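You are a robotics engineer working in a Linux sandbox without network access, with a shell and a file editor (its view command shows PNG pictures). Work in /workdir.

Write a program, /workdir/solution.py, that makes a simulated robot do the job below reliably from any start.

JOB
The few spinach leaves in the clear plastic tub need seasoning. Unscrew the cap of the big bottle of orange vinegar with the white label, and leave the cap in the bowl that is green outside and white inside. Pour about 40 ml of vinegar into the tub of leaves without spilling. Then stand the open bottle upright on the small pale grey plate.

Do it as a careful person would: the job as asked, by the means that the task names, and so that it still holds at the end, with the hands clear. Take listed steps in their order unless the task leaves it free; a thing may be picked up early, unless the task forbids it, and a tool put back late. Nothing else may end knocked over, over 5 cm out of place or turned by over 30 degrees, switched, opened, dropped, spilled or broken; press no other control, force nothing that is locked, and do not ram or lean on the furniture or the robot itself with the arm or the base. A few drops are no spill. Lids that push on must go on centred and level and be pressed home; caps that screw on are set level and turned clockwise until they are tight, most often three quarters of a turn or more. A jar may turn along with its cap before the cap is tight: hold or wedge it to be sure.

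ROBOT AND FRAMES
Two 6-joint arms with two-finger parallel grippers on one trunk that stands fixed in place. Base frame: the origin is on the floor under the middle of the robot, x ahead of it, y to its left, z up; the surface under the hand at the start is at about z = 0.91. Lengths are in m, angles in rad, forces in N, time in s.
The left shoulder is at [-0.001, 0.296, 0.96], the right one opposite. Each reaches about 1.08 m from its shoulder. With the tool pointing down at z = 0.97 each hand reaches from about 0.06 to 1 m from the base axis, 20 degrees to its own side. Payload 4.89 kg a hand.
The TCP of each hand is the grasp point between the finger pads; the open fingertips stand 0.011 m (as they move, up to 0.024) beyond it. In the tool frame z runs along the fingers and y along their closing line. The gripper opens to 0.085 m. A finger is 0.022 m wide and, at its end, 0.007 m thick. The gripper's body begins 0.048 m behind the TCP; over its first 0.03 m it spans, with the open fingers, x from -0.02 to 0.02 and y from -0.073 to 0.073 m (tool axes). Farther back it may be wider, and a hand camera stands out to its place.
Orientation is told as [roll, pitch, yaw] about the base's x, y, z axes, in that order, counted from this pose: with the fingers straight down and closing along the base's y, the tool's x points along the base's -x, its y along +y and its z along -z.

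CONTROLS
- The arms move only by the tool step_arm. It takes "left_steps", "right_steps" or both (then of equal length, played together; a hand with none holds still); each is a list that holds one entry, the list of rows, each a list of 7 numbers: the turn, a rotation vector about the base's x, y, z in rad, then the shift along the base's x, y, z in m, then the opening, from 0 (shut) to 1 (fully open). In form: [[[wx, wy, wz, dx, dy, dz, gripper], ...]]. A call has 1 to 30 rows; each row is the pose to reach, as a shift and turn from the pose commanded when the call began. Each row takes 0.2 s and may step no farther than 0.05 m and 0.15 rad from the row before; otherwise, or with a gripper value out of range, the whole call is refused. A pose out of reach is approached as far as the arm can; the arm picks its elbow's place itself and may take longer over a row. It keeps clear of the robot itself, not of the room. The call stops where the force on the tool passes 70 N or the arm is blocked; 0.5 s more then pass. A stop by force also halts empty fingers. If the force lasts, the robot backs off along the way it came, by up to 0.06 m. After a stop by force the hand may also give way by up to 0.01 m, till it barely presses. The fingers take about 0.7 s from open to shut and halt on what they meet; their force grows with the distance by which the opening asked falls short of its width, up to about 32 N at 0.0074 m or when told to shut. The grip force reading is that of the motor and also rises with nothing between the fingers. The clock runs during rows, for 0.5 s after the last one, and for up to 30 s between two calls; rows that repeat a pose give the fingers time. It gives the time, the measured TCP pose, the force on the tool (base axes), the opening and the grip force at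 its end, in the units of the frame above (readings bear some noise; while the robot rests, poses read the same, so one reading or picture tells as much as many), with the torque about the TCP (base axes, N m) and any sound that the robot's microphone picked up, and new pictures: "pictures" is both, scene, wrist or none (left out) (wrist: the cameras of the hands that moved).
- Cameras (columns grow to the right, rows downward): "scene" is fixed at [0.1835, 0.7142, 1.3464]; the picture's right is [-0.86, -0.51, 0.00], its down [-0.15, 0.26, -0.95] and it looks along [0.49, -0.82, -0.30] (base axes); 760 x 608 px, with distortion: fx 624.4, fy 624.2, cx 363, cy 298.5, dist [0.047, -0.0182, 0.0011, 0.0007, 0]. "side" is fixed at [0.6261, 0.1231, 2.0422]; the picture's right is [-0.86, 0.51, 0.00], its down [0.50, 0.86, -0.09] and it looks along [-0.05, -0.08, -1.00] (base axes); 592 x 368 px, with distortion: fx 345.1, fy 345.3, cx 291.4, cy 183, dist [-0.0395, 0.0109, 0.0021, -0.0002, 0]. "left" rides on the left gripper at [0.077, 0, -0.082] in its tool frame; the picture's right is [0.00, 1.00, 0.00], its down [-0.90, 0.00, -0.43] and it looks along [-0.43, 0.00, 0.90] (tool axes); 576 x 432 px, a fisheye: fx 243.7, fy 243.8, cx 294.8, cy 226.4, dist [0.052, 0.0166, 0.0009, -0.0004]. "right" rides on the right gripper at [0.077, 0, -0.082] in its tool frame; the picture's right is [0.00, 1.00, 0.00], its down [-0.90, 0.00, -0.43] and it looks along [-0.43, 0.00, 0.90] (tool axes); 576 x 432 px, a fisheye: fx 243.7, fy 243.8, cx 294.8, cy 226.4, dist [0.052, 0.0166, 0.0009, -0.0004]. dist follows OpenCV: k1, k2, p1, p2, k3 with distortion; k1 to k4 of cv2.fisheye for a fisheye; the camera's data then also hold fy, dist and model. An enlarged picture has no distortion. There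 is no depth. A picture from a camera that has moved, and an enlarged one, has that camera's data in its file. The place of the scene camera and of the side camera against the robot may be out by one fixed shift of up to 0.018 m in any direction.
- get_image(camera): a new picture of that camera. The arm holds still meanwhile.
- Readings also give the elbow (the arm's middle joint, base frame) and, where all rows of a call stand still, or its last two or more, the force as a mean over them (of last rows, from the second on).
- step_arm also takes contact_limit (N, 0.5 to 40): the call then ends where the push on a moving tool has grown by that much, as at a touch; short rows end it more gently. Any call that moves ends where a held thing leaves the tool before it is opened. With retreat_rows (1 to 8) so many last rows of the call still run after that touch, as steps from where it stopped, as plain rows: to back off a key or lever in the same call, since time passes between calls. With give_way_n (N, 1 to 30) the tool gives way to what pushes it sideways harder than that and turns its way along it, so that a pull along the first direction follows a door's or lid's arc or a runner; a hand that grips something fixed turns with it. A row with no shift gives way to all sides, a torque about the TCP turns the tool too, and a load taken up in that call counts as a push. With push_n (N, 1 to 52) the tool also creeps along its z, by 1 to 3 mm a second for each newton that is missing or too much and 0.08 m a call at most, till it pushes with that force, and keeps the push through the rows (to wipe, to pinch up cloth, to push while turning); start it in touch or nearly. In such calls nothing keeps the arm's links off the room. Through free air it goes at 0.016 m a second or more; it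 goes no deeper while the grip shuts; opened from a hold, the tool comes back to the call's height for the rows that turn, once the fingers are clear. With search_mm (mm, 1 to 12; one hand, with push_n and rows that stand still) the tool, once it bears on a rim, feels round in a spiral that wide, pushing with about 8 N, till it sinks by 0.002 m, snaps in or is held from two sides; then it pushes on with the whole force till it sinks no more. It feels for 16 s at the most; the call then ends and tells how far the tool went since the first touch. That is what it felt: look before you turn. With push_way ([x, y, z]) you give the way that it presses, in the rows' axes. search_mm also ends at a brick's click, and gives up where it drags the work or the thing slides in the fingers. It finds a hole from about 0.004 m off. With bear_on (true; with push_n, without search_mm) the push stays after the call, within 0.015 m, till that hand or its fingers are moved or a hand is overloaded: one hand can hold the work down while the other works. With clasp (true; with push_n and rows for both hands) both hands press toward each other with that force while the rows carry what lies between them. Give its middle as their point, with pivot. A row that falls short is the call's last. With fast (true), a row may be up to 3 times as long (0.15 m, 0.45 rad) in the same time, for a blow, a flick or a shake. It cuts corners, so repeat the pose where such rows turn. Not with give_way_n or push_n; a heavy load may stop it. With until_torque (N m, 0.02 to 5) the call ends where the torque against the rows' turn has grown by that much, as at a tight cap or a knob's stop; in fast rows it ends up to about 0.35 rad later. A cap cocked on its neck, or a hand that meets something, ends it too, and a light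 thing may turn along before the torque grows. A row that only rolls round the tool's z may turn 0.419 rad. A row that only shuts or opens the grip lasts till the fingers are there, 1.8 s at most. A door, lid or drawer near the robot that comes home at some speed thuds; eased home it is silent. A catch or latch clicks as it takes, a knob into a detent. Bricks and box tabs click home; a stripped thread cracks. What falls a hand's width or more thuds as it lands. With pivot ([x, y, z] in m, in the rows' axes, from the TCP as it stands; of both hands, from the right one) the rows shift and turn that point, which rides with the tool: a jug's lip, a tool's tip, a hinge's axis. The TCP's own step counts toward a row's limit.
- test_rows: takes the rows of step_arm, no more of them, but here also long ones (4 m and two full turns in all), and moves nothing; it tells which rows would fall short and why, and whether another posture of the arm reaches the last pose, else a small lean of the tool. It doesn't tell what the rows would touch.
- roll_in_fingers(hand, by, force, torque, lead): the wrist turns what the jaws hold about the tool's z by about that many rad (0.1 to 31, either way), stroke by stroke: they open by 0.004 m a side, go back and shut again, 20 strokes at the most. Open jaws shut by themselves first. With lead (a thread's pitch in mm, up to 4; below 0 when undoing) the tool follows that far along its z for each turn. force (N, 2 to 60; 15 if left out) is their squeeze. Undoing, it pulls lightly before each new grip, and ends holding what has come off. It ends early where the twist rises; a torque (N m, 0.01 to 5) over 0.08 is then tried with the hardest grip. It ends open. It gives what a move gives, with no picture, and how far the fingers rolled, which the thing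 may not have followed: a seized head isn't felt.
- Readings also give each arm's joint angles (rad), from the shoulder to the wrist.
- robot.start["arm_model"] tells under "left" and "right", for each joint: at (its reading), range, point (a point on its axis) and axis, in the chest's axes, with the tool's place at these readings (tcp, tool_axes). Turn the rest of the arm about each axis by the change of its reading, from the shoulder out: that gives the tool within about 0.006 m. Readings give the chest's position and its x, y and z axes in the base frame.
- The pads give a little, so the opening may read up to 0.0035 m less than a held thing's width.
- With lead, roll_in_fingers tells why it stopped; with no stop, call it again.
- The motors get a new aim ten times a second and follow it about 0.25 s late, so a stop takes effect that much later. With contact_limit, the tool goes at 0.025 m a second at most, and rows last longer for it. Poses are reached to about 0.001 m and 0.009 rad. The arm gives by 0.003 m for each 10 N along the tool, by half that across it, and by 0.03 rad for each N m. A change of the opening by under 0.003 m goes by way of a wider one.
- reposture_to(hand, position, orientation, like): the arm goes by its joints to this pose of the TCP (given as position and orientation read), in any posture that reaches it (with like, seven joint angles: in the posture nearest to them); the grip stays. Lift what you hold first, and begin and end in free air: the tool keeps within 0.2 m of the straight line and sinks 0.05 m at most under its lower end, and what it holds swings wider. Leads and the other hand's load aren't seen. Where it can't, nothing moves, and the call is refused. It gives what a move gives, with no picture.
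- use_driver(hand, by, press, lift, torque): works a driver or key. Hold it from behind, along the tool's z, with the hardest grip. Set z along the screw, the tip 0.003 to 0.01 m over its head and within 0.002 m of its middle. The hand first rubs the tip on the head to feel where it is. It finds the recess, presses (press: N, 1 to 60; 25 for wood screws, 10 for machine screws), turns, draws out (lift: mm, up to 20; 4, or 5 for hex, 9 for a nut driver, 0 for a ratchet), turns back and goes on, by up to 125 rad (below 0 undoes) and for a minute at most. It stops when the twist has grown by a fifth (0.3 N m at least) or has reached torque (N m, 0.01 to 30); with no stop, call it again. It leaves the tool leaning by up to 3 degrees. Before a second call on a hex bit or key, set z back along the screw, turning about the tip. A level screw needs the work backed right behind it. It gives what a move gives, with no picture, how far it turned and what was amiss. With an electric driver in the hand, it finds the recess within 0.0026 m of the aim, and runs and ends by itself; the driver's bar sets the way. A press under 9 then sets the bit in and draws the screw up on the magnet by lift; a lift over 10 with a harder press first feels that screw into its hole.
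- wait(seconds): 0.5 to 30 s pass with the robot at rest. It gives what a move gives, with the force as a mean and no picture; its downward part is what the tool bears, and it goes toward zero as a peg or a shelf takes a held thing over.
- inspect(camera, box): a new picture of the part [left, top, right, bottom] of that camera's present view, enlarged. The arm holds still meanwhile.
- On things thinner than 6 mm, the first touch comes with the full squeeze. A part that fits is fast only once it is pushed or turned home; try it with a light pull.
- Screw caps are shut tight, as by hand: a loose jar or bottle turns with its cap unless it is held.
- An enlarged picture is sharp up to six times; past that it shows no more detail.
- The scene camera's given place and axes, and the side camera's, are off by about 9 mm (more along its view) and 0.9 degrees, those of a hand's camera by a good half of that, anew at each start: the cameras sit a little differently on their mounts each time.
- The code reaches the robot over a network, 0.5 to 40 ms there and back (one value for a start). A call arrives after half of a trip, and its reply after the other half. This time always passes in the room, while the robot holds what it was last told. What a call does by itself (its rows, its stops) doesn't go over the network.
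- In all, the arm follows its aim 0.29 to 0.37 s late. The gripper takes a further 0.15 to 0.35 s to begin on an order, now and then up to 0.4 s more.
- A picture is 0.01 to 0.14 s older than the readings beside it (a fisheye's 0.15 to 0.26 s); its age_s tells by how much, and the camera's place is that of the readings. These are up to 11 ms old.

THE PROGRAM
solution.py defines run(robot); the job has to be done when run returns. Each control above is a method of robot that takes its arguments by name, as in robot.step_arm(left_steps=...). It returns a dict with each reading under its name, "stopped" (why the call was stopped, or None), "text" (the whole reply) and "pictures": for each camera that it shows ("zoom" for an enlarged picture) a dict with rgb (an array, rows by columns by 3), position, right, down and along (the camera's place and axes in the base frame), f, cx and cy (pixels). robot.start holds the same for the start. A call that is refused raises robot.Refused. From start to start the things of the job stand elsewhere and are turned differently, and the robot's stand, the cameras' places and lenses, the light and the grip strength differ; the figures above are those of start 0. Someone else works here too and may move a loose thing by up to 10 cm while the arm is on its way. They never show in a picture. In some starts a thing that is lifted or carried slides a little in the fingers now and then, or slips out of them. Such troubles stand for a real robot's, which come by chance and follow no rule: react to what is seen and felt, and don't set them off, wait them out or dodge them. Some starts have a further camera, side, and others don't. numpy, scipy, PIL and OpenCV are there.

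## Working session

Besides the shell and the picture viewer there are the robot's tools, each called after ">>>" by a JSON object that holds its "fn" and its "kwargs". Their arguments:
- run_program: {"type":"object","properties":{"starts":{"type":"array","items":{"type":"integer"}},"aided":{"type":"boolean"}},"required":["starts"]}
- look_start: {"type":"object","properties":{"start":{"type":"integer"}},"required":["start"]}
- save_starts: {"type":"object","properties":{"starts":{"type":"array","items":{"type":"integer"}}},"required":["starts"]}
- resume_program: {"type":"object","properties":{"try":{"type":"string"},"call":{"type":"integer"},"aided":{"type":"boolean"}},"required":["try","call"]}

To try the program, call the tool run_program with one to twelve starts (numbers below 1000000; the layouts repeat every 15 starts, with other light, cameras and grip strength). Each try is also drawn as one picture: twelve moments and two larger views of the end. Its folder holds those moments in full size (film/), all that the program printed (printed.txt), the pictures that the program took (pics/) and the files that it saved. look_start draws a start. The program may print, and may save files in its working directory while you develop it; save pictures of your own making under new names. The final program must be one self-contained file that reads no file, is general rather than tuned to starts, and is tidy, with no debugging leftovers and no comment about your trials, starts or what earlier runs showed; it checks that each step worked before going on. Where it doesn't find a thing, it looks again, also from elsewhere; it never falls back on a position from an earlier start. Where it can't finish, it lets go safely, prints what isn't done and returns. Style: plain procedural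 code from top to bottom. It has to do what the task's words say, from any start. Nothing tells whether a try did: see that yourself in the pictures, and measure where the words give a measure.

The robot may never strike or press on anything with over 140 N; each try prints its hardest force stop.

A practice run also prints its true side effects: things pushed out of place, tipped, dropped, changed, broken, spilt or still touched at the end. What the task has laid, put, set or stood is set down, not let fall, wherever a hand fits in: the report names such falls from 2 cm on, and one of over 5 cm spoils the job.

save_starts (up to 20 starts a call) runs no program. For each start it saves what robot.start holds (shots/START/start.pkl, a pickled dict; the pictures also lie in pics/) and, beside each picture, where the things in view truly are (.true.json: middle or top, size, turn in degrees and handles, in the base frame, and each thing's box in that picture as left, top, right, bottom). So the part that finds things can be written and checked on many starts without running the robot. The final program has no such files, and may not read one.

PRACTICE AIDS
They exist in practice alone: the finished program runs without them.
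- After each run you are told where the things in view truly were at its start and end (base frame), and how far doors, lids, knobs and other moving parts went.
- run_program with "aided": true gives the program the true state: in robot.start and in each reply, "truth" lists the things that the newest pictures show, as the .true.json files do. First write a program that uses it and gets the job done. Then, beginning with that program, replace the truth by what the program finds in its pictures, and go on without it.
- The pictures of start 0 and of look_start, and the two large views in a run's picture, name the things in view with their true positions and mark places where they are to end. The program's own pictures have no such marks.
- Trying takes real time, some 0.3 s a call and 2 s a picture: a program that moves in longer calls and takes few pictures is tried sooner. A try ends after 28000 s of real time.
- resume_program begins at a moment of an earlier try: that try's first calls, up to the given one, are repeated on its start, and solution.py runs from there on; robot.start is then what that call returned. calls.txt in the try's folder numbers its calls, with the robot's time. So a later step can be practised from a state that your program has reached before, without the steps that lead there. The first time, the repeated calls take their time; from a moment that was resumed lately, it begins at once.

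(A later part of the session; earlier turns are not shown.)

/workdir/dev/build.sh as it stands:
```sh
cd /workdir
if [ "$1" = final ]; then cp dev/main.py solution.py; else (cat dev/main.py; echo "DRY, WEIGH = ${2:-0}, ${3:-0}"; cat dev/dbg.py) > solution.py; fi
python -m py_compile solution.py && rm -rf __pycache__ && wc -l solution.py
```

>>> {"fn": "run_program", "kwargs": {"starts": [1005,20416,37202,98763,150004,271835,314166,480007,577223,693159,812350,951014]}}

```text
start 1005: the program ran to its end; ended at 349 s after 136 calls; force stops 0; side effects: none; picture: runs/033_start1005/film.png
truly, at the start (base frame, m): cider vinegar bottle middle [0.517, -0.026, 1.033], turned 37.0 degrees; cereal bowl middle [0.446, 0.228, 0.944], turned -176.0 degrees; clear salad tub middle [0.868, 0.244, 0.952], turned 174.0 degrees; side plate middle [0.534, -0.283, 0.92], turned 170.0 degrees; lid middle [0.517, -0.026, 1.152], turned 37.0 degrees; seasoning jar flip lid middle [0.693, 0.087, 1.04], turned to -0.0 degrees (shut 0.0, open 150.0); salt canister spout middle [0.722, -0.014, 1.047], turned to -0.0 degrees (shut 0.0, open 60.0); seasoning jar middle [0.693, 0.088, 0.973], turned -20.0 degrees
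truly, at the end (base frame, m): cider vinegar bottle middle [0.533, -0.287, 1.039], turned 2.0 degrees; cereal bowl middle [0.446, 0.228, 0.944], turned -176.0 degrees; clear salad tub middle [0.868, 0.244, 0.952], turned 174.0 degrees; side plate middle [0.534, -0.283, 0.92], turned 170.0 degrees; salt canister spout middle [0.722, -0.014, 1.047], turned to -0.0 degrees (shut 0.0, open 60.0); seasoning jar flip lid middle [0.693, 0.087, 1.04], turned to -0.0 degrees (shut 0.0, open 150.0); table fork middle [0.782, -0.132, 0.956], turned -50.0 degrees; seasoning jar middle [0.693, 0.088, 0.973], turned -20.0 degrees; salt canister middle [0.73, 0.005, 0.979], turned -24.0 degrees; black plastic bowl middle [0.807, -0.162, 0.939], turned -90.0 degrees; spinach leaf middle [0.75, -0.523, 0.964], turned 161.0 degrees; spinach leaf middle [0.743, -0.53, 0.977], turned -42.0 degrees; spinach leaf middle [0.767, -0.509, 0.973], turned 107.0 degrees; spinach leaf middle [0.739, -0.54, 0.971], turned -47.0 degrees; spinach leaf middle [0.768, -0.515, 0.975], turned 104.0 degrees; spinach leaf middle [0.722, -0.567, 0.979], turned 10.0 degrees
truly, parts that move: seasoning jar flip lid turns from 0 (shut) to 150 (open) degrees: -0 at the start, -0 to -0 on the way, -0 at the end; salt canister spout turns from 0 (shut) to 60 (open) degrees: -0 at the start, -0 to -0 on the way, -0 at the end; tap spout turns from 0 (shut) to -65 (open) degrees: 0 at the start, 0 to 0 on the way, 0 at the end
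Poured about 38 ml.
Done.

start 20416: the program ran to its end; ended at 349 s after 138 calls; force stops 0; side effects: none; picture: runs/033_start20416/film.png
truly, at the start (base frame, m): cider vinegar bottle middle [0.545, 0.2, 1.033], turned 91.0 degrees; cereal bowl middle [0.544, 0.382, 0.944], turned 17.0 degrees; clear salad tub middle [0.867, 0.29, 0.952], turned 5.0 degrees; side plate middle [0.516, 0.004, 0.92], turned -178.0 degrees; lid middle [0.545, 0.2, 1.152], turned 91.0 degrees
truly, at the end (base frame, m): cider vinegar bottle middle [0.514, 0.002, 1.039], turned 68.0 degrees; cereal bowl middle [0.544, 0.382, 0.944], turned 17.0 degrees; clear salad tub middle [0.867, 0.29, 0.952], turned 5.0 degrees; side plate middle [0.516, 0.004, 0.92], turned -178.0 degrees; salt canister spout middle [0.772, 0.036, 1.047], turned to -0.0 degrees (shut 0.0, open 60.0); seasoning jar flip lid middle [0.743, 0.138, 1.04], turned to -0.0 degrees (shut 0.0, open 150.0); lid middle [0.544, 0.38, 0.925], turned -179.0 degrees; seasoning jar middle [0.743, 0.138, 0.973], turned -20.0 degrees; salt canister middle [0.78, 0.055, 0.979], turned -24.0 degrees; table fork middle [0.832, -0.082, 0.956], turned -50.0 degrees
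truly, parts that move: seasoning jar flip lid turns from 0 (shut) to 150 (open) degrees: -0 at the start, -0 to -0 on the way, -0 at the end; salt canister spout turns from 0 (shut) to 60 (open) degrees: -0 at the start, -0 to -0 on the way, -0 at the end; tap spout turns from 0 (shut) to -65 (open) degrees: 0 at the start, 0 to 0 on the way, 0 at the end
Poured about 47 ml.
Done.

start 37202: the program ran to its end; ended at 353 s after 136 calls; force stops 0; side effects: none; picture: runs/033_start37202/film.png
truly, at the start (base frame, m): cider vinegar bottle middle [0.591, -0.114, 1.033], turned -134.0 degrees; cereal bowl middle [0.603, 0.192, 0.944], turned 58.0 degrees; clear salad tub middle [0.917, 0.19, 0.952], turned 5.0 degrees; side plate middle [0.618, -0.325, 0.92], turned -136.0 degrees; lid middle [0.591, -0.114, 1.152], turned -134.0 degrees
truly, at the end (base frame, m): cider vinegar bottle middle [0.616, -0.325, 1.039], turned -161.0 degrees; cereal bowl middle [0.603, 0.192, 0.944], turned 58.0 degrees; clear salad tub middle [0.917, 0.19, 0.952], turned 5.0 degrees; side plate middle [0.618, -0.325, 0.92], turned -136.0 degrees; salt canister spout middle [0.822, -0.064, 1.047], turned to -0.0 degrees (shut 0.0, open 60.0); seasoning jar flip lid middle [0.793, 0.037, 1.04], turned to -0.0 degrees (shut 0.0, open 150.0); seasoning jar middle [0.793, 0.038, 0.973], turned -20.0 degrees; table fork middle [0.882, -0.182, 0.956], turned -50.0 degrees; salt canister middle [0.83, -0.045, 0.979], turned -24.0 degrees; black plastic bowl middle [0.907, -0.212, 0.939], turned -90.0 degrees; lid middle [0.605, 0.193, 0.925], turned -43.0 degrees; spinach leaf middle [0.85, -0.573, 0.964], turned 161.0 degrees; spinach leaf middle [0.843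, -0.58, 0.977], turned -42.0 degrees; spinach leaf middle [0.867, -0.559, 0.973], turned 107.0 degrees
truly, parts that move: seasoning jar flip lid turns from 0 (shut) to 150 (open) degrees: -0 at the start, -0 to -0 on the way, -0 at the end; salt canister spout turns from 0 (shut) to 60 (open) degrees: -0 at the start, -0 to -0 on the way, -0 at the end; tap spout turns from 0 (shut) to -65 (open) degrees: 0 at the start, 0 to 0 on the way, 0 at the end
Poured about 38 ml.
Done.

start 98763: the program ran to its end; ended at 350 s after 138 calls; force stops 0; side effects: none; picture: runs/033_start98763/film.png
truly, at the start (base frame, m): cider vinegar bottle middle [0.507, 0.02, 1.033], turned -40.0 degrees; cereal bowl middle [0.586, 0.322, 0.944], turned -86.0 degrees; clear salad tub middle [0.857, 0.254, 0.952], turned -10.0 degrees; side plate middle [0.52, -0.212, 0.92], turned -82.0 degrees; lid middle [0.507, 0.02, 1.152], turned -40.0 degrees
truly, at the end (base frame, m): cider vinegar bottle middle [0.527, -0.216, 1.039], turned -80.0 degrees; cereal bowl middle [0.586, 0.322, 0.944], turned -86.0 degrees; clear salad tub middle [0.857, 0.254, 0.952], turned -10.0 degrees; side plate middle [0.52, -0.212, 0.92], turned -82.0 degrees; seasoning jar flip lid middle [0.743, 0.087, 1.04], turned to -0.0 degrees (shut 0.0, open 150.0); salt canister spout middle [0.772, -0.014, 1.047], turned to -0.0 degrees (shut 0.0, open 60.0); seasoning jar middle [0.743, 0.088, 0.973], turned -20.0 degrees; salt canister middle [0.78, 0.005, 0.979], turned -24.0 degrees; table fork middle [0.832, -0.132, 0.956], turned -50.0 degrees
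truly, parts that move: seasoning jar flip lid turns from 0 (shut) to 150 (open) degrees: -0 at the start, -0 to -0 on the way, -0 at the end; salt canister spout turns from 0 (shut) to 60 (open) degrees: -0 at the start, -0 to -0 on the way, -0 at the end; tap spout turns from 0 (shut) to -65 (open) degrees: 0 at the start, 0 to 0 on the way, 0 at the end
Poured about 37 ml.
Done.

start 150004: the program ran to its end; ended at 347 s after 136 calls; force stops 0; side effects: none; picture: runs/033_start150004/film.png
truly, at the start (base frame, m): cider vinegar bottle middle [0.561, -0.08, 1.033], turned -34.0 degrees; cereal bowl middle [0.558, 0.195, 0.944], turned -93.0 degrees; clear salad tub middle [0.867, 0.19, 0.952], turned 5.0 degrees; side plate middle [0.644, -0.347, 0.92], turned 7.0 degrees; lid middle [0.561, -0.08, 1.152], turned -34.0 degrees; seasoning jar flip lid middle [0.743, 0.037, 1.04], turned to -0.0 degrees (shut 0.0, open 150.0)
truly, at the end (base frame, m): cider vinegar bottle middle [0.644, -0.348, 1.039], turned -63.0 degrees; cereal bowl middle [0.558, 0.195, 0.944], turned -93.0 degrees; clear salad tub middle [0.867, 0.19, 0.952], turned 5.0 degrees; side plate middle [0.644, -0.347, 0.92], turned 7.0 degrees; salt canister spout middle [0.772, -0.064, 1.047], turned to -0.0 degrees (shut 0.0, open 60.0); seasoning jar flip lid middle [0.743, 0.037, 1.04], turned to -0.0 degrees (shut 0.0, open 150.0); table fork middle [0.832, -0.182, 0.956], turned -50.0 degrees; black plastic bowl middle [0.857, -0.212, 0.939], turned -90.0 degrees; salt canister middle [0.78, -0.045, 0.979], turned -24.0 degrees; seasoning jar middle [0.743, 0.038, 0.973], turned -20.0 degrees; spinach leaf middle [0.8, -0.573, 0.964], turned 161.0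 degrees; spinach leaf middle [0.817, -0.559, 0.973], turned 107.0 degrees; spinach leaf middle [0.793, -0.58, 0.977], turned -42.0 degrees; spinach leaf middle [0.818, -0.565, 0.975], turned 104.0 degrees; spinach leaf middle [0.808, -0.574, 0.969], turned -26.0 degrees; spinach leaf middle [0.826, -0.559, 0.967], turned -62.0 degrees
truly, parts that move: seasoning jar flip lid turns from 0 (shut) to 150 (open) degrees: -0 at the start, -0 to -0 on the way, -0 at the end; salt canister spout turns from 0 (shut) to 60 (open) degrees: -0 at the start, -0 to -0 on the way, -0 at the end; tap spout turns from 0 (shut) to -65 (open) degrees: 0 at the start, 0 to 0 on the way, 0 at the end
Poured about 47 ml.
Done.

start 271835: the program ran to its end; ended at 350 s after 136 calls; force stops 0; side effects: none; picture: runs/033_start271835/film.png
truly, at the start (base frame, m): cider vinegar bottle middle [0.514, 0.071, 1.033], turned -86.0 degrees; cereal bowl middle [0.584, 0.28, 0.944], turned -106.0 degrees; clear salad tub middle [0.867, 0.24, 0.952], turned 5.0 degrees; side plate middle [0.61, -0.203, 0.92], turned -136.0 degrees; lid middle [0.514, 0.071, 1.152], turned -86.0 degrees
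truly, at the end (base frame, m): cider vinegar bottle middle [0.608, -0.206, 1.039], turned -126.0 degrees; cereal bowl middle [0.584, 0.28, 0.944], turned -106.0 degrees; clear salad tub middle [0.867, 0.24, 0.952], turned 5.0 degrees; side plate middle [0.61, -0.203, 0.92], turned -136.0 degrees; seasoning jar flip lid middle [0.743, 0.087, 1.04], turned to -0.0 degrees (shut 0.0, open 150.0); salt canister spout middle [0.772, -0.014, 1.047], turned to -0.0 degrees (shut 0.0, open 60.0); table fork middle [0.832, -0.132, 0.956], turned -50.0 degrees; salt canister middle [0.78, 0.005, 0.979], turned -24.0 degrees; seasoning jar middle [0.743, 0.088, 0.973], turned -20.0 degrees; black plastic bowl middle [0.857, -0.162, 0.939], turned -90.0 degrees; lid middle [0.586, 0.28, 0.925], turned -17.0 degrees; spinach leaf middle [0.817, -0.509, 0.973], turned 107.0 degrees
truly, parts that move: seasoning jar flip lid turns from 0 (shut) to 150 (open) degrees: -0 at the start, -0 to -0 on the way, -0 at the end; salt canister spout turns from 0 (shut) to 60 (open) degrees: -0 at the start, -0 to -0 on the way, -0 at the end; tap spout turns from 0 (shut) to -65 (open) degrees: 0 at the start, 0 to 0 on the way, 0 at the end
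Poured about 33 ml.
Done.

start 314166: the program ran to its end; ended at 351 s after 140 calls; force stops 0; side effects: none; picture: runs/033_start314166/film.png
truly, at the start (base frame, m): cider vinegar bottle middle [0.448, -0.085, 1.033], turned -66.0 degrees; cereal bowl middle [0.469, 0.168, 0.944], turned -68.0 degrees; clear salad tub middle [0.817, 0.19, 0.952], turned 5.0 degrees; side plate middle [0.49, -0.367, 0.92], turned 101.0 degrees; lid middle [0.448, -0.085, 1.152], turned -66.0 degrees; seasoning jar flip lid middle [0.693, 0.037, 1.04], turned to -0.0 degrees (shut 0.0, open 150.0); salt canister spout middle [0.722, -0.064, 1.047], turned to -0.0 degrees (shut 0.0, open 60.0); seasoning jar middle [0.693, 0.038, 0.973], turned -20.0 degrees
truly, at the end (base frame, m): cider vinegar bottle middle [0.491, -0.367, 1.039], turned -105.0 degrees; cereal bowl middle [0.469, 0.168, 0.944], turned -68.0 degrees; clear salad tub middle [0.817, 0.19, 0.952], turned 5.0 degrees; side plate middle [0.49, -0.367, 0.92], turned 101.0 degrees; salt canister spout middle [0.722, -0.064, 1.047], turned to -0.0 degrees (shut 0.0, open 60.0); seasoning jar flip lid middle [0.693, 0.037, 1.04], turned to -0.0 degrees (shut 0.0, open 150.0); table fork middle [0.782, -0.182, 0.956], turned -50.0 degrees; seasoning jar middle [0.693, 0.038, 0.973], turned -20.0 degrees; salt canister middle [0.73, -0.045, 0.979], turned -24.0 degrees; black plastic bowl middle [0.807, -0.212, 0.939], turned -90.0 degrees; spinach leaf middle [0.743, -0.58, 0.977], turned -42.0 degrees; spinach leaf middle [0.75, -0.573, 0.964], turned 161.0 degrees; spinach leaf middle [0.767, -0.559, 0.973], turned 107.0 degrees
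truly, parts that move: seasoning jar flip lid turns from 0 (shut) to 150 (open) degrees: -0 at the start, -0 to -0 on the way, -0 at the end; salt canister spout turns from 0 (shut) to 60 (open) degrees: -0 at the start, -0 to -0 on the way, -0 at the end; tap spout turns from 0 (shut) to -65 (open) degrees: 0 at the start, 0 to 0 on the way, 0 at the end
Poured about 40 ml.
Done.

start 480007: the program ran to its end; ended at 349 s after 136 calls; force stops 0; side effects: none; picture: runs/033_start480007/film.png
truly, at the start (base frame, m): cider vinegar bottle middle [0.499, 0.039, 1.033], turned -105.0 degrees; cereal bowl middle [0.523, 0.265, 0.944], turned -87.0 degrees; clear salad tub middle [0.853, 0.289, 0.952], turned 3.0 degrees; side plate middle [0.595, -0.255, 0.92], turned -4.0 degrees; lid middle [0.499, 0.039, 1.152], turned -105.0 degrees; seasoning jar flip lid middle [0.743, 0.137, 1.04], turned to -0.0 degrees (shut 0.0, open 150.0)
truly, at the end (base frame, m): cider vinegar bottle middle [0.595, -0.253, 1.039], turned -147.0 degrees; cereal bowl middle [0.523, 0.265, 0.944], turned -87.0 degrees; clear salad tub middle [0.853, 0.289, 0.952], turned 3.0 degrees; side plate middle [0.595, -0.255, 0.92], turned -4.0 degrees; salt canister spout middle [0.772, 0.036, 1.047], turned to -0.0 degrees (shut 0.0, open 60.0); seasoning jar flip lid middle [0.743, 0.137, 1.04], turned to -0.0 degrees (shut 0.0, open 150.0); table fork middle [0.832, -0.082, 0.956], turned -50.0 degrees; seasoning jar middle [0.743, 0.138, 0.973], turned -20.0 degrees; salt canister middle [0.78, 0.055, 0.979], turned -24.0 degrees; spinach leaf middle [0.793, -0.48, 0.977], turned -42.0 degrees; black plastic bowl middle [0.857, -0.112, 0.939], turned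 -90.0 degrees; spinach leaf middle [0.817, -0.459, 0.973], turned 107.0 degrees; spinach leaf middle [0.789, -0.49, 0.971], turned -47.0 degrees; spinach leaf middle [0.772, -0.517, 0.979], turned 10.0 degrees; spinach leaf middle [0.818, -0.465, 0.975], turned 104.0 degrees; spinach leaf middle [0.847, -0.456, 0.964], turned -108.0 degrees
truly, parts that move: seasoning jar flip lid turns from 0 (shut) to 150 (open) degrees: -0 at the start, -0 to -0 on the way, -0 at the end; salt canister spout turns from 0 (shut) to 60 (open) degrees: -0 at the start, -0 to -0 on the way, -0 at the end
Poured about 41 ml.
Done.

start 577223: the program ran to its end; ended at 417 s after 181 calls; force stops 0; side effects: none; picture: runs/033_start577223/film.png
truly, at the start (base frame, m): cider vinegar bottle middle [0.559, 0.109, 1.033], turned -5.0 degrees; cereal bowl middle [0.577, 0.344, 0.944], turned -157.0 degrees; clear salad tub middle [0.867, 0.29, 0.952], turned 5.0 degrees; side plate middle [0.56, -0.131, 0.92], turned 94.0 degrees; lid middle [0.559, 0.109, 1.152], turned -5.0 degrees
truly, at the end (base frame, m): cider vinegar bottle middle [0.56, -0.131, 1.039], turned -39.0 degrees; cereal bowl middle [0.577, 0.344, 0.944], turned -157.0 degrees; clear salad tub middle [0.867, 0.29, 0.952], turned 5.0 degrees; side plate middle [0.56, -0.131, 0.92], turned 94.0 degrees; seasoning jar flip lid middle [0.743, 0.137, 1.04], turned to -0.0 degrees (shut 0.0, open 150.0); salt canister spout middle [0.772, 0.036, 1.047], turned to -0.0 degrees (shut 0.0, open 60.0); seasoning jar middle [0.743, 0.138, 0.973], turned -20.0 degrees; salt canister middle [0.78, 0.055, 0.979], turned -24.0 degrees; table fork middle [0.832, -0.082, 0.956], turned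 -50.0 degrees; black plastic bowl middle [0.857, -0.112, 0.939], turned -90.0 degrees; lid middle [0.577, 0.346, 0.925], turned 81.0 degrees
truly, parts that move: seasoning jar flip lid turns from 0 (shut) to 150 (open) degrees: -0 at the start, -0 to -0 on the way, -0 at the end; salt canister spout turns from 0 (shut) to 60 (open) degrees: -0 at the start, -0 to -0 on the way, -0 at the end; tap spout turns from 0 (shut) to -65 (open) degrees: 0 at the start, 0 to 0 on the way, 0 at the end
Poured about 36 ml.
Done.

start 693159: the program ran to its end; ended at 348 s after 138 calls; force stops 0; side effects: none; picture: runs/033_start693159/film.png
truly, at the start (base frame, m): cider vinegar bottle middle [0.502, 0.036, 1.033], turned -99.0 degrees; cereal bowl middle [0.484, 0.317, 0.944], turned -123.0 degrees; clear salad tub middle [0.817, 0.29, 0.952], turned 5.0 degrees; side plate middle [0.492, -0.231, 0.92], turned 154.0 degrees; lid middle [0.502, 0.036, 1.152], turned -99.0 degrees; seasoning jar flip lid middle [0.693, 0.138, 1.04], turned to -0.0 degrees (shut 0.0, open 150.0); salt canister spout middle [0.722, 0.036, 1.047], turned to -0.0 degrees (shut 0.0, open 60.0); seasoning jar middle [0.693, 0.138, 0.973], turned -20.0 degrees
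truly, at the end (base frame, m): cider vinegar bottle middle [0.491, -0.232, 1.039], turned -137.0 degrees; cereal bowl middle [0.484, 0.317, 0.944], turned -123.0 degrees; clear salad tub middle [0.817, 0.29, 0.952], turned 5.0 degrees; side plate middle [0.492, -0.231, 0.92], turned 154.0 degrees; salt canister spout middle [0.722, 0.036, 1.047], turned to -0.0 degrees (shut 0.0, open 60.0); seasoning jar flip lid middle [0.693, 0.138, 1.04], turned to -0.0 degrees (shut 0.0, open 150.0); seasoning jar middle [0.693, 0.138, 0.973], turned -20.0 degrees; salt canister middle [0.73, 0.055, 0.979], turned -24.0 degrees; table fork middle [0.782, -0.082, 0.956], turned -50.0 degrees; black plastic bowl middle [0.807, -0.112, 0.939], turned -90.0 degrees
truly, parts that move: seasoning jar flip lid turns from 0 (shut) to 150 (open) degrees: -0 at the start, -0 to -0 on the way, -0 at the end; salt canister spout turns from 0 (shut) to 60 (open) degrees: -0 at the start, -0 to -0 on the way, -0 at the end; tap spout turns from 0 (shut) to -65 (open) degrees: 0 at the start, 0 to 0 on the way, 0 at the end
Poured about 37 ml.
Done.

start 812350: the program ran to its end; ended at 346 s after 138 calls; force stops 0; side effects: none; picture: runs/033_start812350/film.png
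truly, at the start (base frame, m): cider vinegar bottle middle [0.551, 0.069, 1.033], turned 121.0 degrees; cereal bowl middle [0.572, 0.244, 0.944], turned 124.0 degrees; clear salad tub middle [0.867, 0.19, 0.952], turned 5.0 degrees; side plate middle [0.613, -0.28, 0.92], turned 78.0 degrees; lid middle [0.551, 0.069, 1.152], turned 121.0 degrees; seasoning jar flip lid middle [0.743, 0.037, 1.04], turned to -0.0 degrees (shut 0.0, open 150.0)
truly, at the end (base frame, m): cider vinegar bottle middle [0.611, -0.281, 1.039], turned 73.0 degrees; cereal bowl middle [0.573, 0.244, 0.944], turned 124.0 degrees; clear salad tub middle [0.867, 0.19, 0.952], turned 5.0 degrees; side plate middle [0.613, -0.28, 0.92], turned 78.0 degrees; seasoning jar flip lid middle [0.743, 0.037, 1.04], turned to -0.0 degrees (shut 0.0, open 150.0); salt canister spout middle [0.772, -0.064, 1.047], turned to -0.0 degrees (shut 0.0, open 60.0); table fork middle [0.832, -0.182, 0.956], turned -50.0 degrees; salt canister middle [0.78, -0.045, 0.979], turned -24.0 degrees; seasoning jar middle [0.743, 0.038, 0.973], turned -20.0 degrees; black plastic bowl middle [0.857, -0.212, 0.939], turned -90.0 degrees; spinach leaf middle [0.817, -0.559, 0.973], turned 107.0 degrees; spinach leaf middle [0.8, -0.573, 0.964], turned 161.0 degrees; spinach leaf middle [0.793, -0.58, 0.977], turned -42.0 degrees; spinach leaf middle [0.818, -0.565, 0.975], turned 104.0 degrees; lid middle [0.575, 0.246, 0.925], turned -154.0 degrees; spinach leaf middle [0.789, -0.59, 0.971], turned -47.0 degrees
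truly, parts that move: seasoning jar flip lid turns from 0 (shut) to 150 (open) degrees: -0 at the start, -0 to -0 on the way, -0 at the end; salt canister spout turns from 0 (shut) to 60 (open) degrees: -0 at the start, -0 to -0 on the way, -0 at the end; tap spout turns from 0 (shut) to -65 (open) degrees: 0 at the start, 0 to 0 on the way, 0 at the end
Poured about 37 ml.
Done.

start 951014: the program ran to its end; ended at 345 s after 136 calls; force stops 0; side effects: none; picture: runs/033_start951014/film.png
truly, at the start (base frame, m): cider vinegar bottle middle [0.638, 0.019, 1.033], turned 0.0 degrees; cereal bowl middle [0.528, 0.297, 0.944], turned 0.0 degrees; clear salad tub middle [0.867, 0.24, 0.952], turned 5.0 degrees; side plate middle [0.635, -0.211, 0.92], turned 175.0 degrees; lid middle [0.638, 0.019, 1.152], turned 0.0 degrees
truly, at the end (base frame, m): cider vinegar bottle middle [0.644, -0.214, 1.039], turned -40.0 degrees; cereal bowl middle [0.529, 0.297, 0.944], turned 0.0 degrees; clear salad tub middle [0.867, 0.24, 0.952], turned 5.0 degrees; side plate middle [0.635, -0.211, 0.92], turned 175.0 degrees; seasoning jar flip lid middle [0.743, 0.087, 1.04], turned to -0.0 degrees (shut 0.0, open 150.0); salt canister spout middle [0.772, -0.014, 1.047], turned to -0.0 degrees (shut 0.0, open 60.0); table fork middle [0.832, -0.132, 0.956], turned -50.0 degrees; salt canister middle [0.78, 0.005, 0.979], turned -24.0 degrees; seasoning jar middle [0.743, 0.088, 0.973], turned -20.0 degrees; black plastic bowl middle [0.857, -0.162, 0.939], turned -90.0 degrees; spinach leaf middle [0.817, -0.509, 0.973], turned 107.0 degrees; spinach leaf middle [0.8, -0.523, 0.964], turned 161.0 degrees; spinach leaf middle [0.793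, -0.53, 0.977], turned -42.0 degrees; spinach leaf middle [0.818, -0.515, 0.975], turned 104.0 degrees; spinach leaf middle [0.808, -0.524, 0.969], turned -26.0 degrees; spinach leaf middle [0.789, -0.54, 0.971], turned -47.0 degrees
truly, parts that move: seasoning jar flip lid turns from 0 (shut) to 150 (open) degrees: -0 at the start, -0 to -0 on the way, -0 at the end; salt canister spout turns from 0 (shut) to 60 (open) degrees: -0 at the start, -0 to -0 on the way, -0 at the end; tap spout turns from 0 (shut) to -65 (open) degrees: 0 at the start, 0 to 0 on the way, 0 at the end
Poured about 42 ml.
Done.
```

```bash
cd /workdir
python - <<'E'
import glob, cv2, numpy as np
T=[]
for s in [1005,20416,37202,98763,150004,271835,314166,480007,577223,693159,812350,951014]:
    f=sorted(glob.glob(f'runs/033_start{s}/film/*.png'))[-1]
    im=cv2.imread(f); h,w=im.shape[:2]
    a=cv2.resize(im[int(h*.25):int(h*.98),:int(w*.85)],(348,240),interpolation=cv2.INTER_AREA)
    fs=sorted(glob.glob(f'runs/033_start{s}/pics/*left.png'))
    b=cv2.resize(cv2.imread(fs[-7])[30:270,0:400],(400,240))
    cv2.putText(a,str(s),(5,22),0,0.7,(0,255,255),2); T.append(np.hstack([a,b]))
cv2.imwrite('dev/ends.png',np.vstack([np.hstack(T[i:i+2]) for i in range(0,12,2)]))
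E
sed -n 84,181p runs/033_start577223/calls.txt | awk '{printf "%s:%s:%s ", $1,$2,substr($4,1,4)}'; echo; python dev/chk.py runs/033_start* | cut -c1-28; python dev/after.py runs/033_start*
```

```text
84:152.6:step 85:153.7:step 86:154.7:wait 87:161.4:step 88:162.4:wait 89:162.4:insp 90:165.2:step 91:166.2:wait 92:166.2:insp 93:196.7:wait 94:227.2:wait 95:228.1:step 96:229.1:wait 97:229.1:get_ 98:231.3:test 99:232.2:step 100:233.0:step 101:234.0:wait 102:234.0:insp 103:235.1:wait 104:235.1:get_ 105:240.8:step 106:241.8:wait 107:241.8:get_ 108:248.0:step 109:249.5:wait 110:252.7:step 111:283.2:wait 112:313.7:wait 113:314.6:step 114:317.5:step 115:318.5:wait 116:319.5:wait 117:326.2:step 118:331.0:step 119:332.0:wait 120:332.9:step 121:333.9:wait 122:334.8:step 123:335.8:wait 124:338.3:step 125:340.2:step 126:342.1:step 127:344.5:step 128:345.5:wait 129:345.5:get_ 130:346.6:wait 131:346.6:get_ 132:347.6:step 133:348.6:wait 134:348.6:get_ 135:349.6:wait 136:349.7:get_ 137:358.4:step 138:359.4:wait 139:359.4:get_ 140:360.4:wait 141:360.4:get_ 142:361.7:wait 143:361.7:insp 144:364.3:step 145:365.3:wait 146:365.3:get_ 147:366.4:wait 148:366.4:get_ 149:370.2:step 150:371.2:wait 151:371.2:get_ 152:373.5:step 153:376.1:step 154:377.3:step 155:378.3:wait 156:385.1:step 157:386.1:wait 158:386.1:insp 159:388.8:step 160:391.7:step 161:392.7:wait 162:392.7:get_ 163:397.3:step 164:398.3:wait 165:398.3:get_ 166:399.4:wait 167:400.4:wait 168:404.3:step 169:405.3:wait 170:406.1:step 171:407.1:wait 172:408.0:step 173:409.0:wait 174:411.8:step 175:413.6:step 176:414.6:wait 177:414.6:get_ 178:415.7:wait 179:415.7:get_ 180:416.7:wait 181:416.7:get_ 
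033_start1005 full 775  left
033_start150004 full 771  le
033_start20416 full 773  lef
033_start271835 full 774  le
033_start314166 full 771  le
033_start37202 full 771  lef
033_start480007 full 775  le
033_start577223 full 775  le
033_start693159 full 775  le
033_start812350 full 775  le
033_start951014 full 775  le
033_start98763 full 775  lef
runs/033_start1005 136 349.4 s get_image
runs/033_start150004 136 347.0 s get_image
runs/033_start20416 138 349.0 s get_image
runs/033_start271835 136 349.9 s get_image
runs/033_start314166 140 351.2 s get_image
runs/033_start37202 136 353.2 s get_image
runs/033_start480007 136 349.3 s get_image
runs/033_start577223 181 416.7 s get_image
runs/033_start693159 138 348.3 s get_image
runs/033_start812350 138 346.4 s get_image
runs/033_start951014 136 345.2 s get_image
runs/033_start98763 138 349.7 s get_image
```

View /workdir/dev/ends.png

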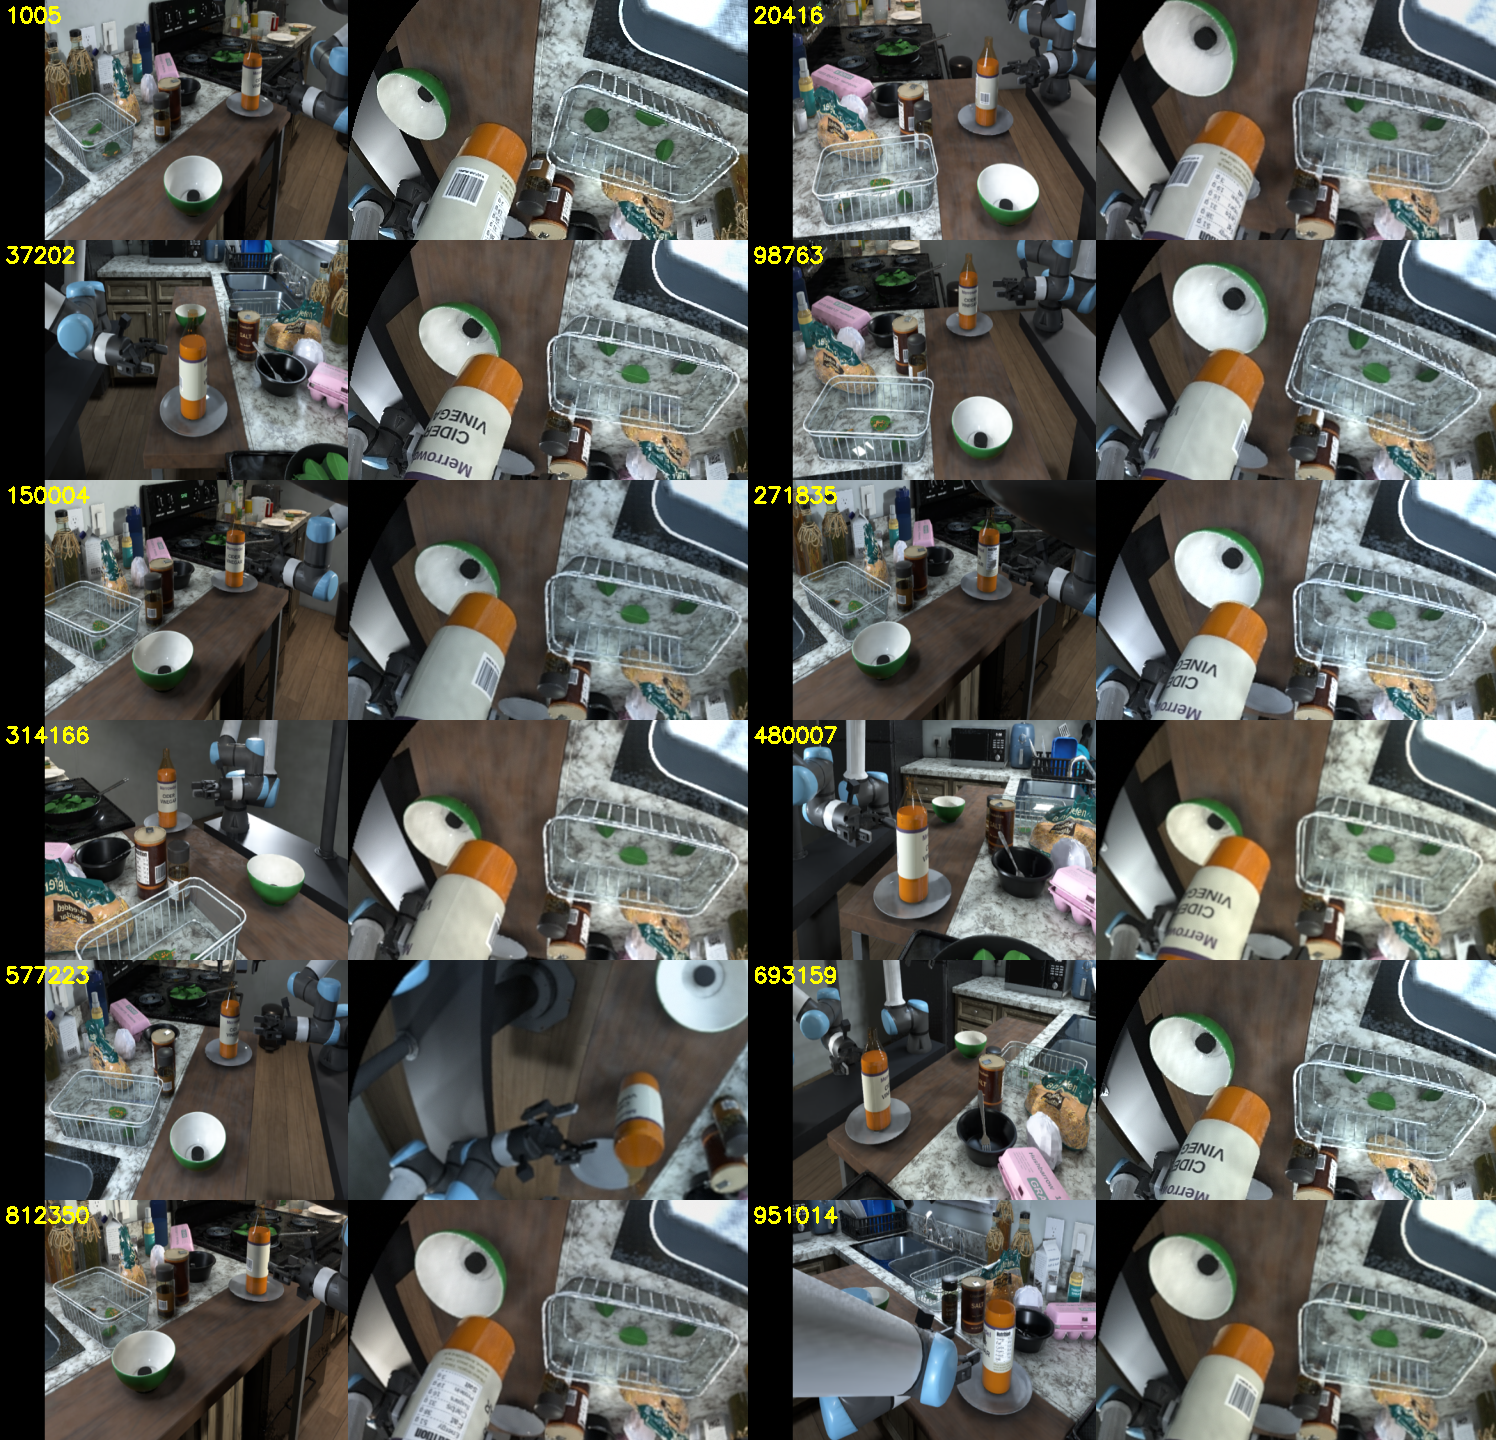

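>>> {"fn": "resume_program", "kwargs": {"try": "033_start20416", "call": 138}}

```text
start 20416: the program ran to its end; ended at 364 s after 22 calls; force stops 0; side effects: none; picture: runs/034_start20416/film.png
truly, at the start (base frame, m): cider vinegar bottle middle [0.545, 0.2, 1.033], turned 91.0 degrees; cereal bowl middle [0.544, 0.382, 0.944], turned 17.0 degrees; clear salad tub middle [0.867, 0.29, 0.952], turned 5.0 degrees; side plate middle [0.516, 0.004, 0.92], turned -178.0 degrees; lid middle [0.545, 0.2, 1.152], turned 91.0 degrees
truly, at the end (base frame, m): cider vinegar bottle middle [0.514, 0.002, 1.039], turned 68.0 degrees; cereal bowl middle [0.544, 0.382, 0.944], turned 17.0 degrees; clear salad tub middle [0.867, 0.29, 0.952], turned 5.0 degrees; side plate middle [0.516, 0.004, 0.92], turned -178.0 degrees; seasoning jar flip lid middle [0.743, 0.138, 1.04], turned to -0.0 degrees (shut 0.0, open 150.0); lid middle [0.544, 0.38, 0.925], turned -179.0 degrees; salt canister spout middle [0.772, 0.036, 1.047], turned to -0.0 degrees (shut 0.0, open 60.0); seasoning jar middle [0.743, 0.138, 0.973], turned -20.0 degrees; salt canister middle [0.78, 0.055, 0.979], turned -24.0 degrees; table fork middle [0.832, -0.082, 0.956], turned -50.0 degrees
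truly, parts that move: seasoning jar flip lid turns from 0 (shut) to 150 (open) degrees: -0 at the start, -0 to -0 on the way, -0 at the end; salt canister spout turns from 0 (shut) to 60 (open) degrees: -0 at the start, -0 to -0 on the way, -0 at the end
LEFT IN BOTTLE [731.8 731.1 732.5]
```

>>> {"fn": "resume_program", "kwargs": {"try": "033_start150004", "call": 136}}

```text
start 150004: the program ran to its end; ended at 361 s after 22 calls; force stops 0; side effects: none; picture: runs/035_start150004/film.png
truly, at the start (base frame, m): cider vinegar bottle middle [0.561, -0.08, 1.033], turned -34.0 degrees; cereal bowl middle [0.558, 0.195, 0.944], turned -93.0 degrees; clear salad tub middle [0.867, 0.19, 0.952], turned 5.0 degrees; side plate middle [0.644, -0.347, 0.92], turned 7.0 degrees; lid middle [0.561, -0.08, 1.152], turned -34.0 degrees; seasoning jar flip lid middle [0.743, 0.037, 1.04], turned to -0.0 degrees (shut 0.0, open 150.0)
truly, at the end (base frame, m): cider vinegar bottle middle [0.644, -0.348, 1.039], turned -63.0 degrees; cereal bowl middle [0.558, 0.195, 0.944], turned -93.0 degrees; clear salad tub middle [0.867, 0.19, 0.952], turned 5.0 degrees; side plate middle [0.644, -0.347, 0.92], turned 7.0 degrees; salt canister spout middle [0.772, -0.064, 1.047], turned to -0.0 degrees (shut 0.0, open 60.0); seasoning jar flip lid middle [0.743, 0.037, 1.04], turned to -0.0 degrees (shut 0.0, open 150.0); table fork middle [0.832, -0.182, 0.956], turned -50.0 degrees; black plastic bowl middle [0.857, -0.212, 0.939], turned -90.0 degrees; salt canister middle [0.78, -0.045, 0.979], turned -24.0 degrees; seasoning jar middle [0.743, 0.038, 0.973], turned -20.0 degrees; spinach leaf middle [0.8, -0.573, 0.964], turned 161.0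 degrees; spinach leaf middle [0.817, -0.559, 0.973], turned 107.0 degrees; spinach leaf middle [0.793, -0.58, 0.977], turned -42.0 degrees; spinach leaf middle [0.818, -0.565, 0.975], turned 104.0 degrees; spinach leaf middle [0.808, -0.574, 0.969], turned -26.0 degrees; spinach leaf middle [0.826, -0.559, 0.967], turned -62.0 degrees
truly, parts that move: seasoning jar flip lid turns from 0 (shut) to 150 (open) degrees: -0 at the start, -0 to -0 on the way, -0 at the end; salt canister spout turns from 0 (shut) to 60 (open) degrees: -0 at the start, -0 to -0 on the way, -0 at the end; tap spout turns from 0 (shut) to -65 (open) degrees: 0 at the start, 0 to 0 on the way, 0 at the end
LEFT IN BOTTLE [728.2 727.5 726.7]
```

>>> {"fn": "resume_program", "kwargs": {"try": "033_start271835", "call": 136}}

```text
start 271835: the program ran to its end; ended at 365 s after 22 calls; force stops 0; side effects: none; picture: runs/036_start271835/film.png
truly, at the start (base frame, m): cider vinegar bottle middle [0.514, 0.071, 1.033], turned -86.0 degrees; cereal bowl middle [0.584, 0.28, 0.944], turned -106.0 degrees; clear salad tub middle [0.867, 0.24, 0.952], turned 5.0 degrees; side plate middle [0.61, -0.203, 0.92], turned -136.0 degrees; lid middle [0.514, 0.071, 1.152], turned -86.0 degrees
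truly, at the end (base frame, m): cider vinegar bottle middle [0.608, -0.206, 1.039], turned -126.0 degrees; cereal bowl middle [0.584, 0.28, 0.944], turned -106.0 degrees; clear salad tub middle [0.867, 0.24, 0.952], turned 5.0 degrees; side plate middle [0.61, -0.203, 0.92], turned -136.0 degrees; seasoning jar flip lid middle [0.743, 0.087, 1.04], turned to -0.0 degrees (shut 0.0, open 150.0); salt canister spout middle [0.772, -0.014, 1.047], turned to -0.0 degrees (shut 0.0, open 60.0); table fork middle [0.832, -0.132, 0.956], turned -50.0 degrees; seasoning jar middle [0.743, 0.088, 0.973], turned -20.0 degrees; salt canister middle [0.78, 0.005, 0.979], turned -24.0 degrees; black plastic bowl middle [0.857, -0.162, 0.939], turned -90.0 degrees; lid middle [0.586, 0.28, 0.925], turned -17.0 degrees
truly, parts that move: seasoning jar flip lid turns from 0 (shut) to 150 (open) degrees: -0 at the start, -0 to -0 on the way, -0 at the end; salt canister spout turns from 0 (shut) to 60 (open) degrees: -0 at the start, -0 to -0 on the way, -0 at the end
LEFT IN BOTTLE [732.9 730.4 732.9]
```

```bash
cd /workdir && sh dev/build.sh final && md5sum solution.py runs/033_start951014/solution.py runs/019_start56/solution.py; grep -nE "truth|open\(|pickle|import " solution.py
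```

```text
947 solution.py
945f34e950d052e5cbfd5ff6576da53b  solution.py
945f34e950d052e5cbfd5ff6576da53b  runs/033_start951014/solution.py
945f34e950d052e5cbfd5ff6576da53b  runs/019_start56/solution.py
7:import cv2
8:import numpy as np
9:from scipy.optimize import least_squares
10:from scipy.spatial.transform import Rotation as Rot
```

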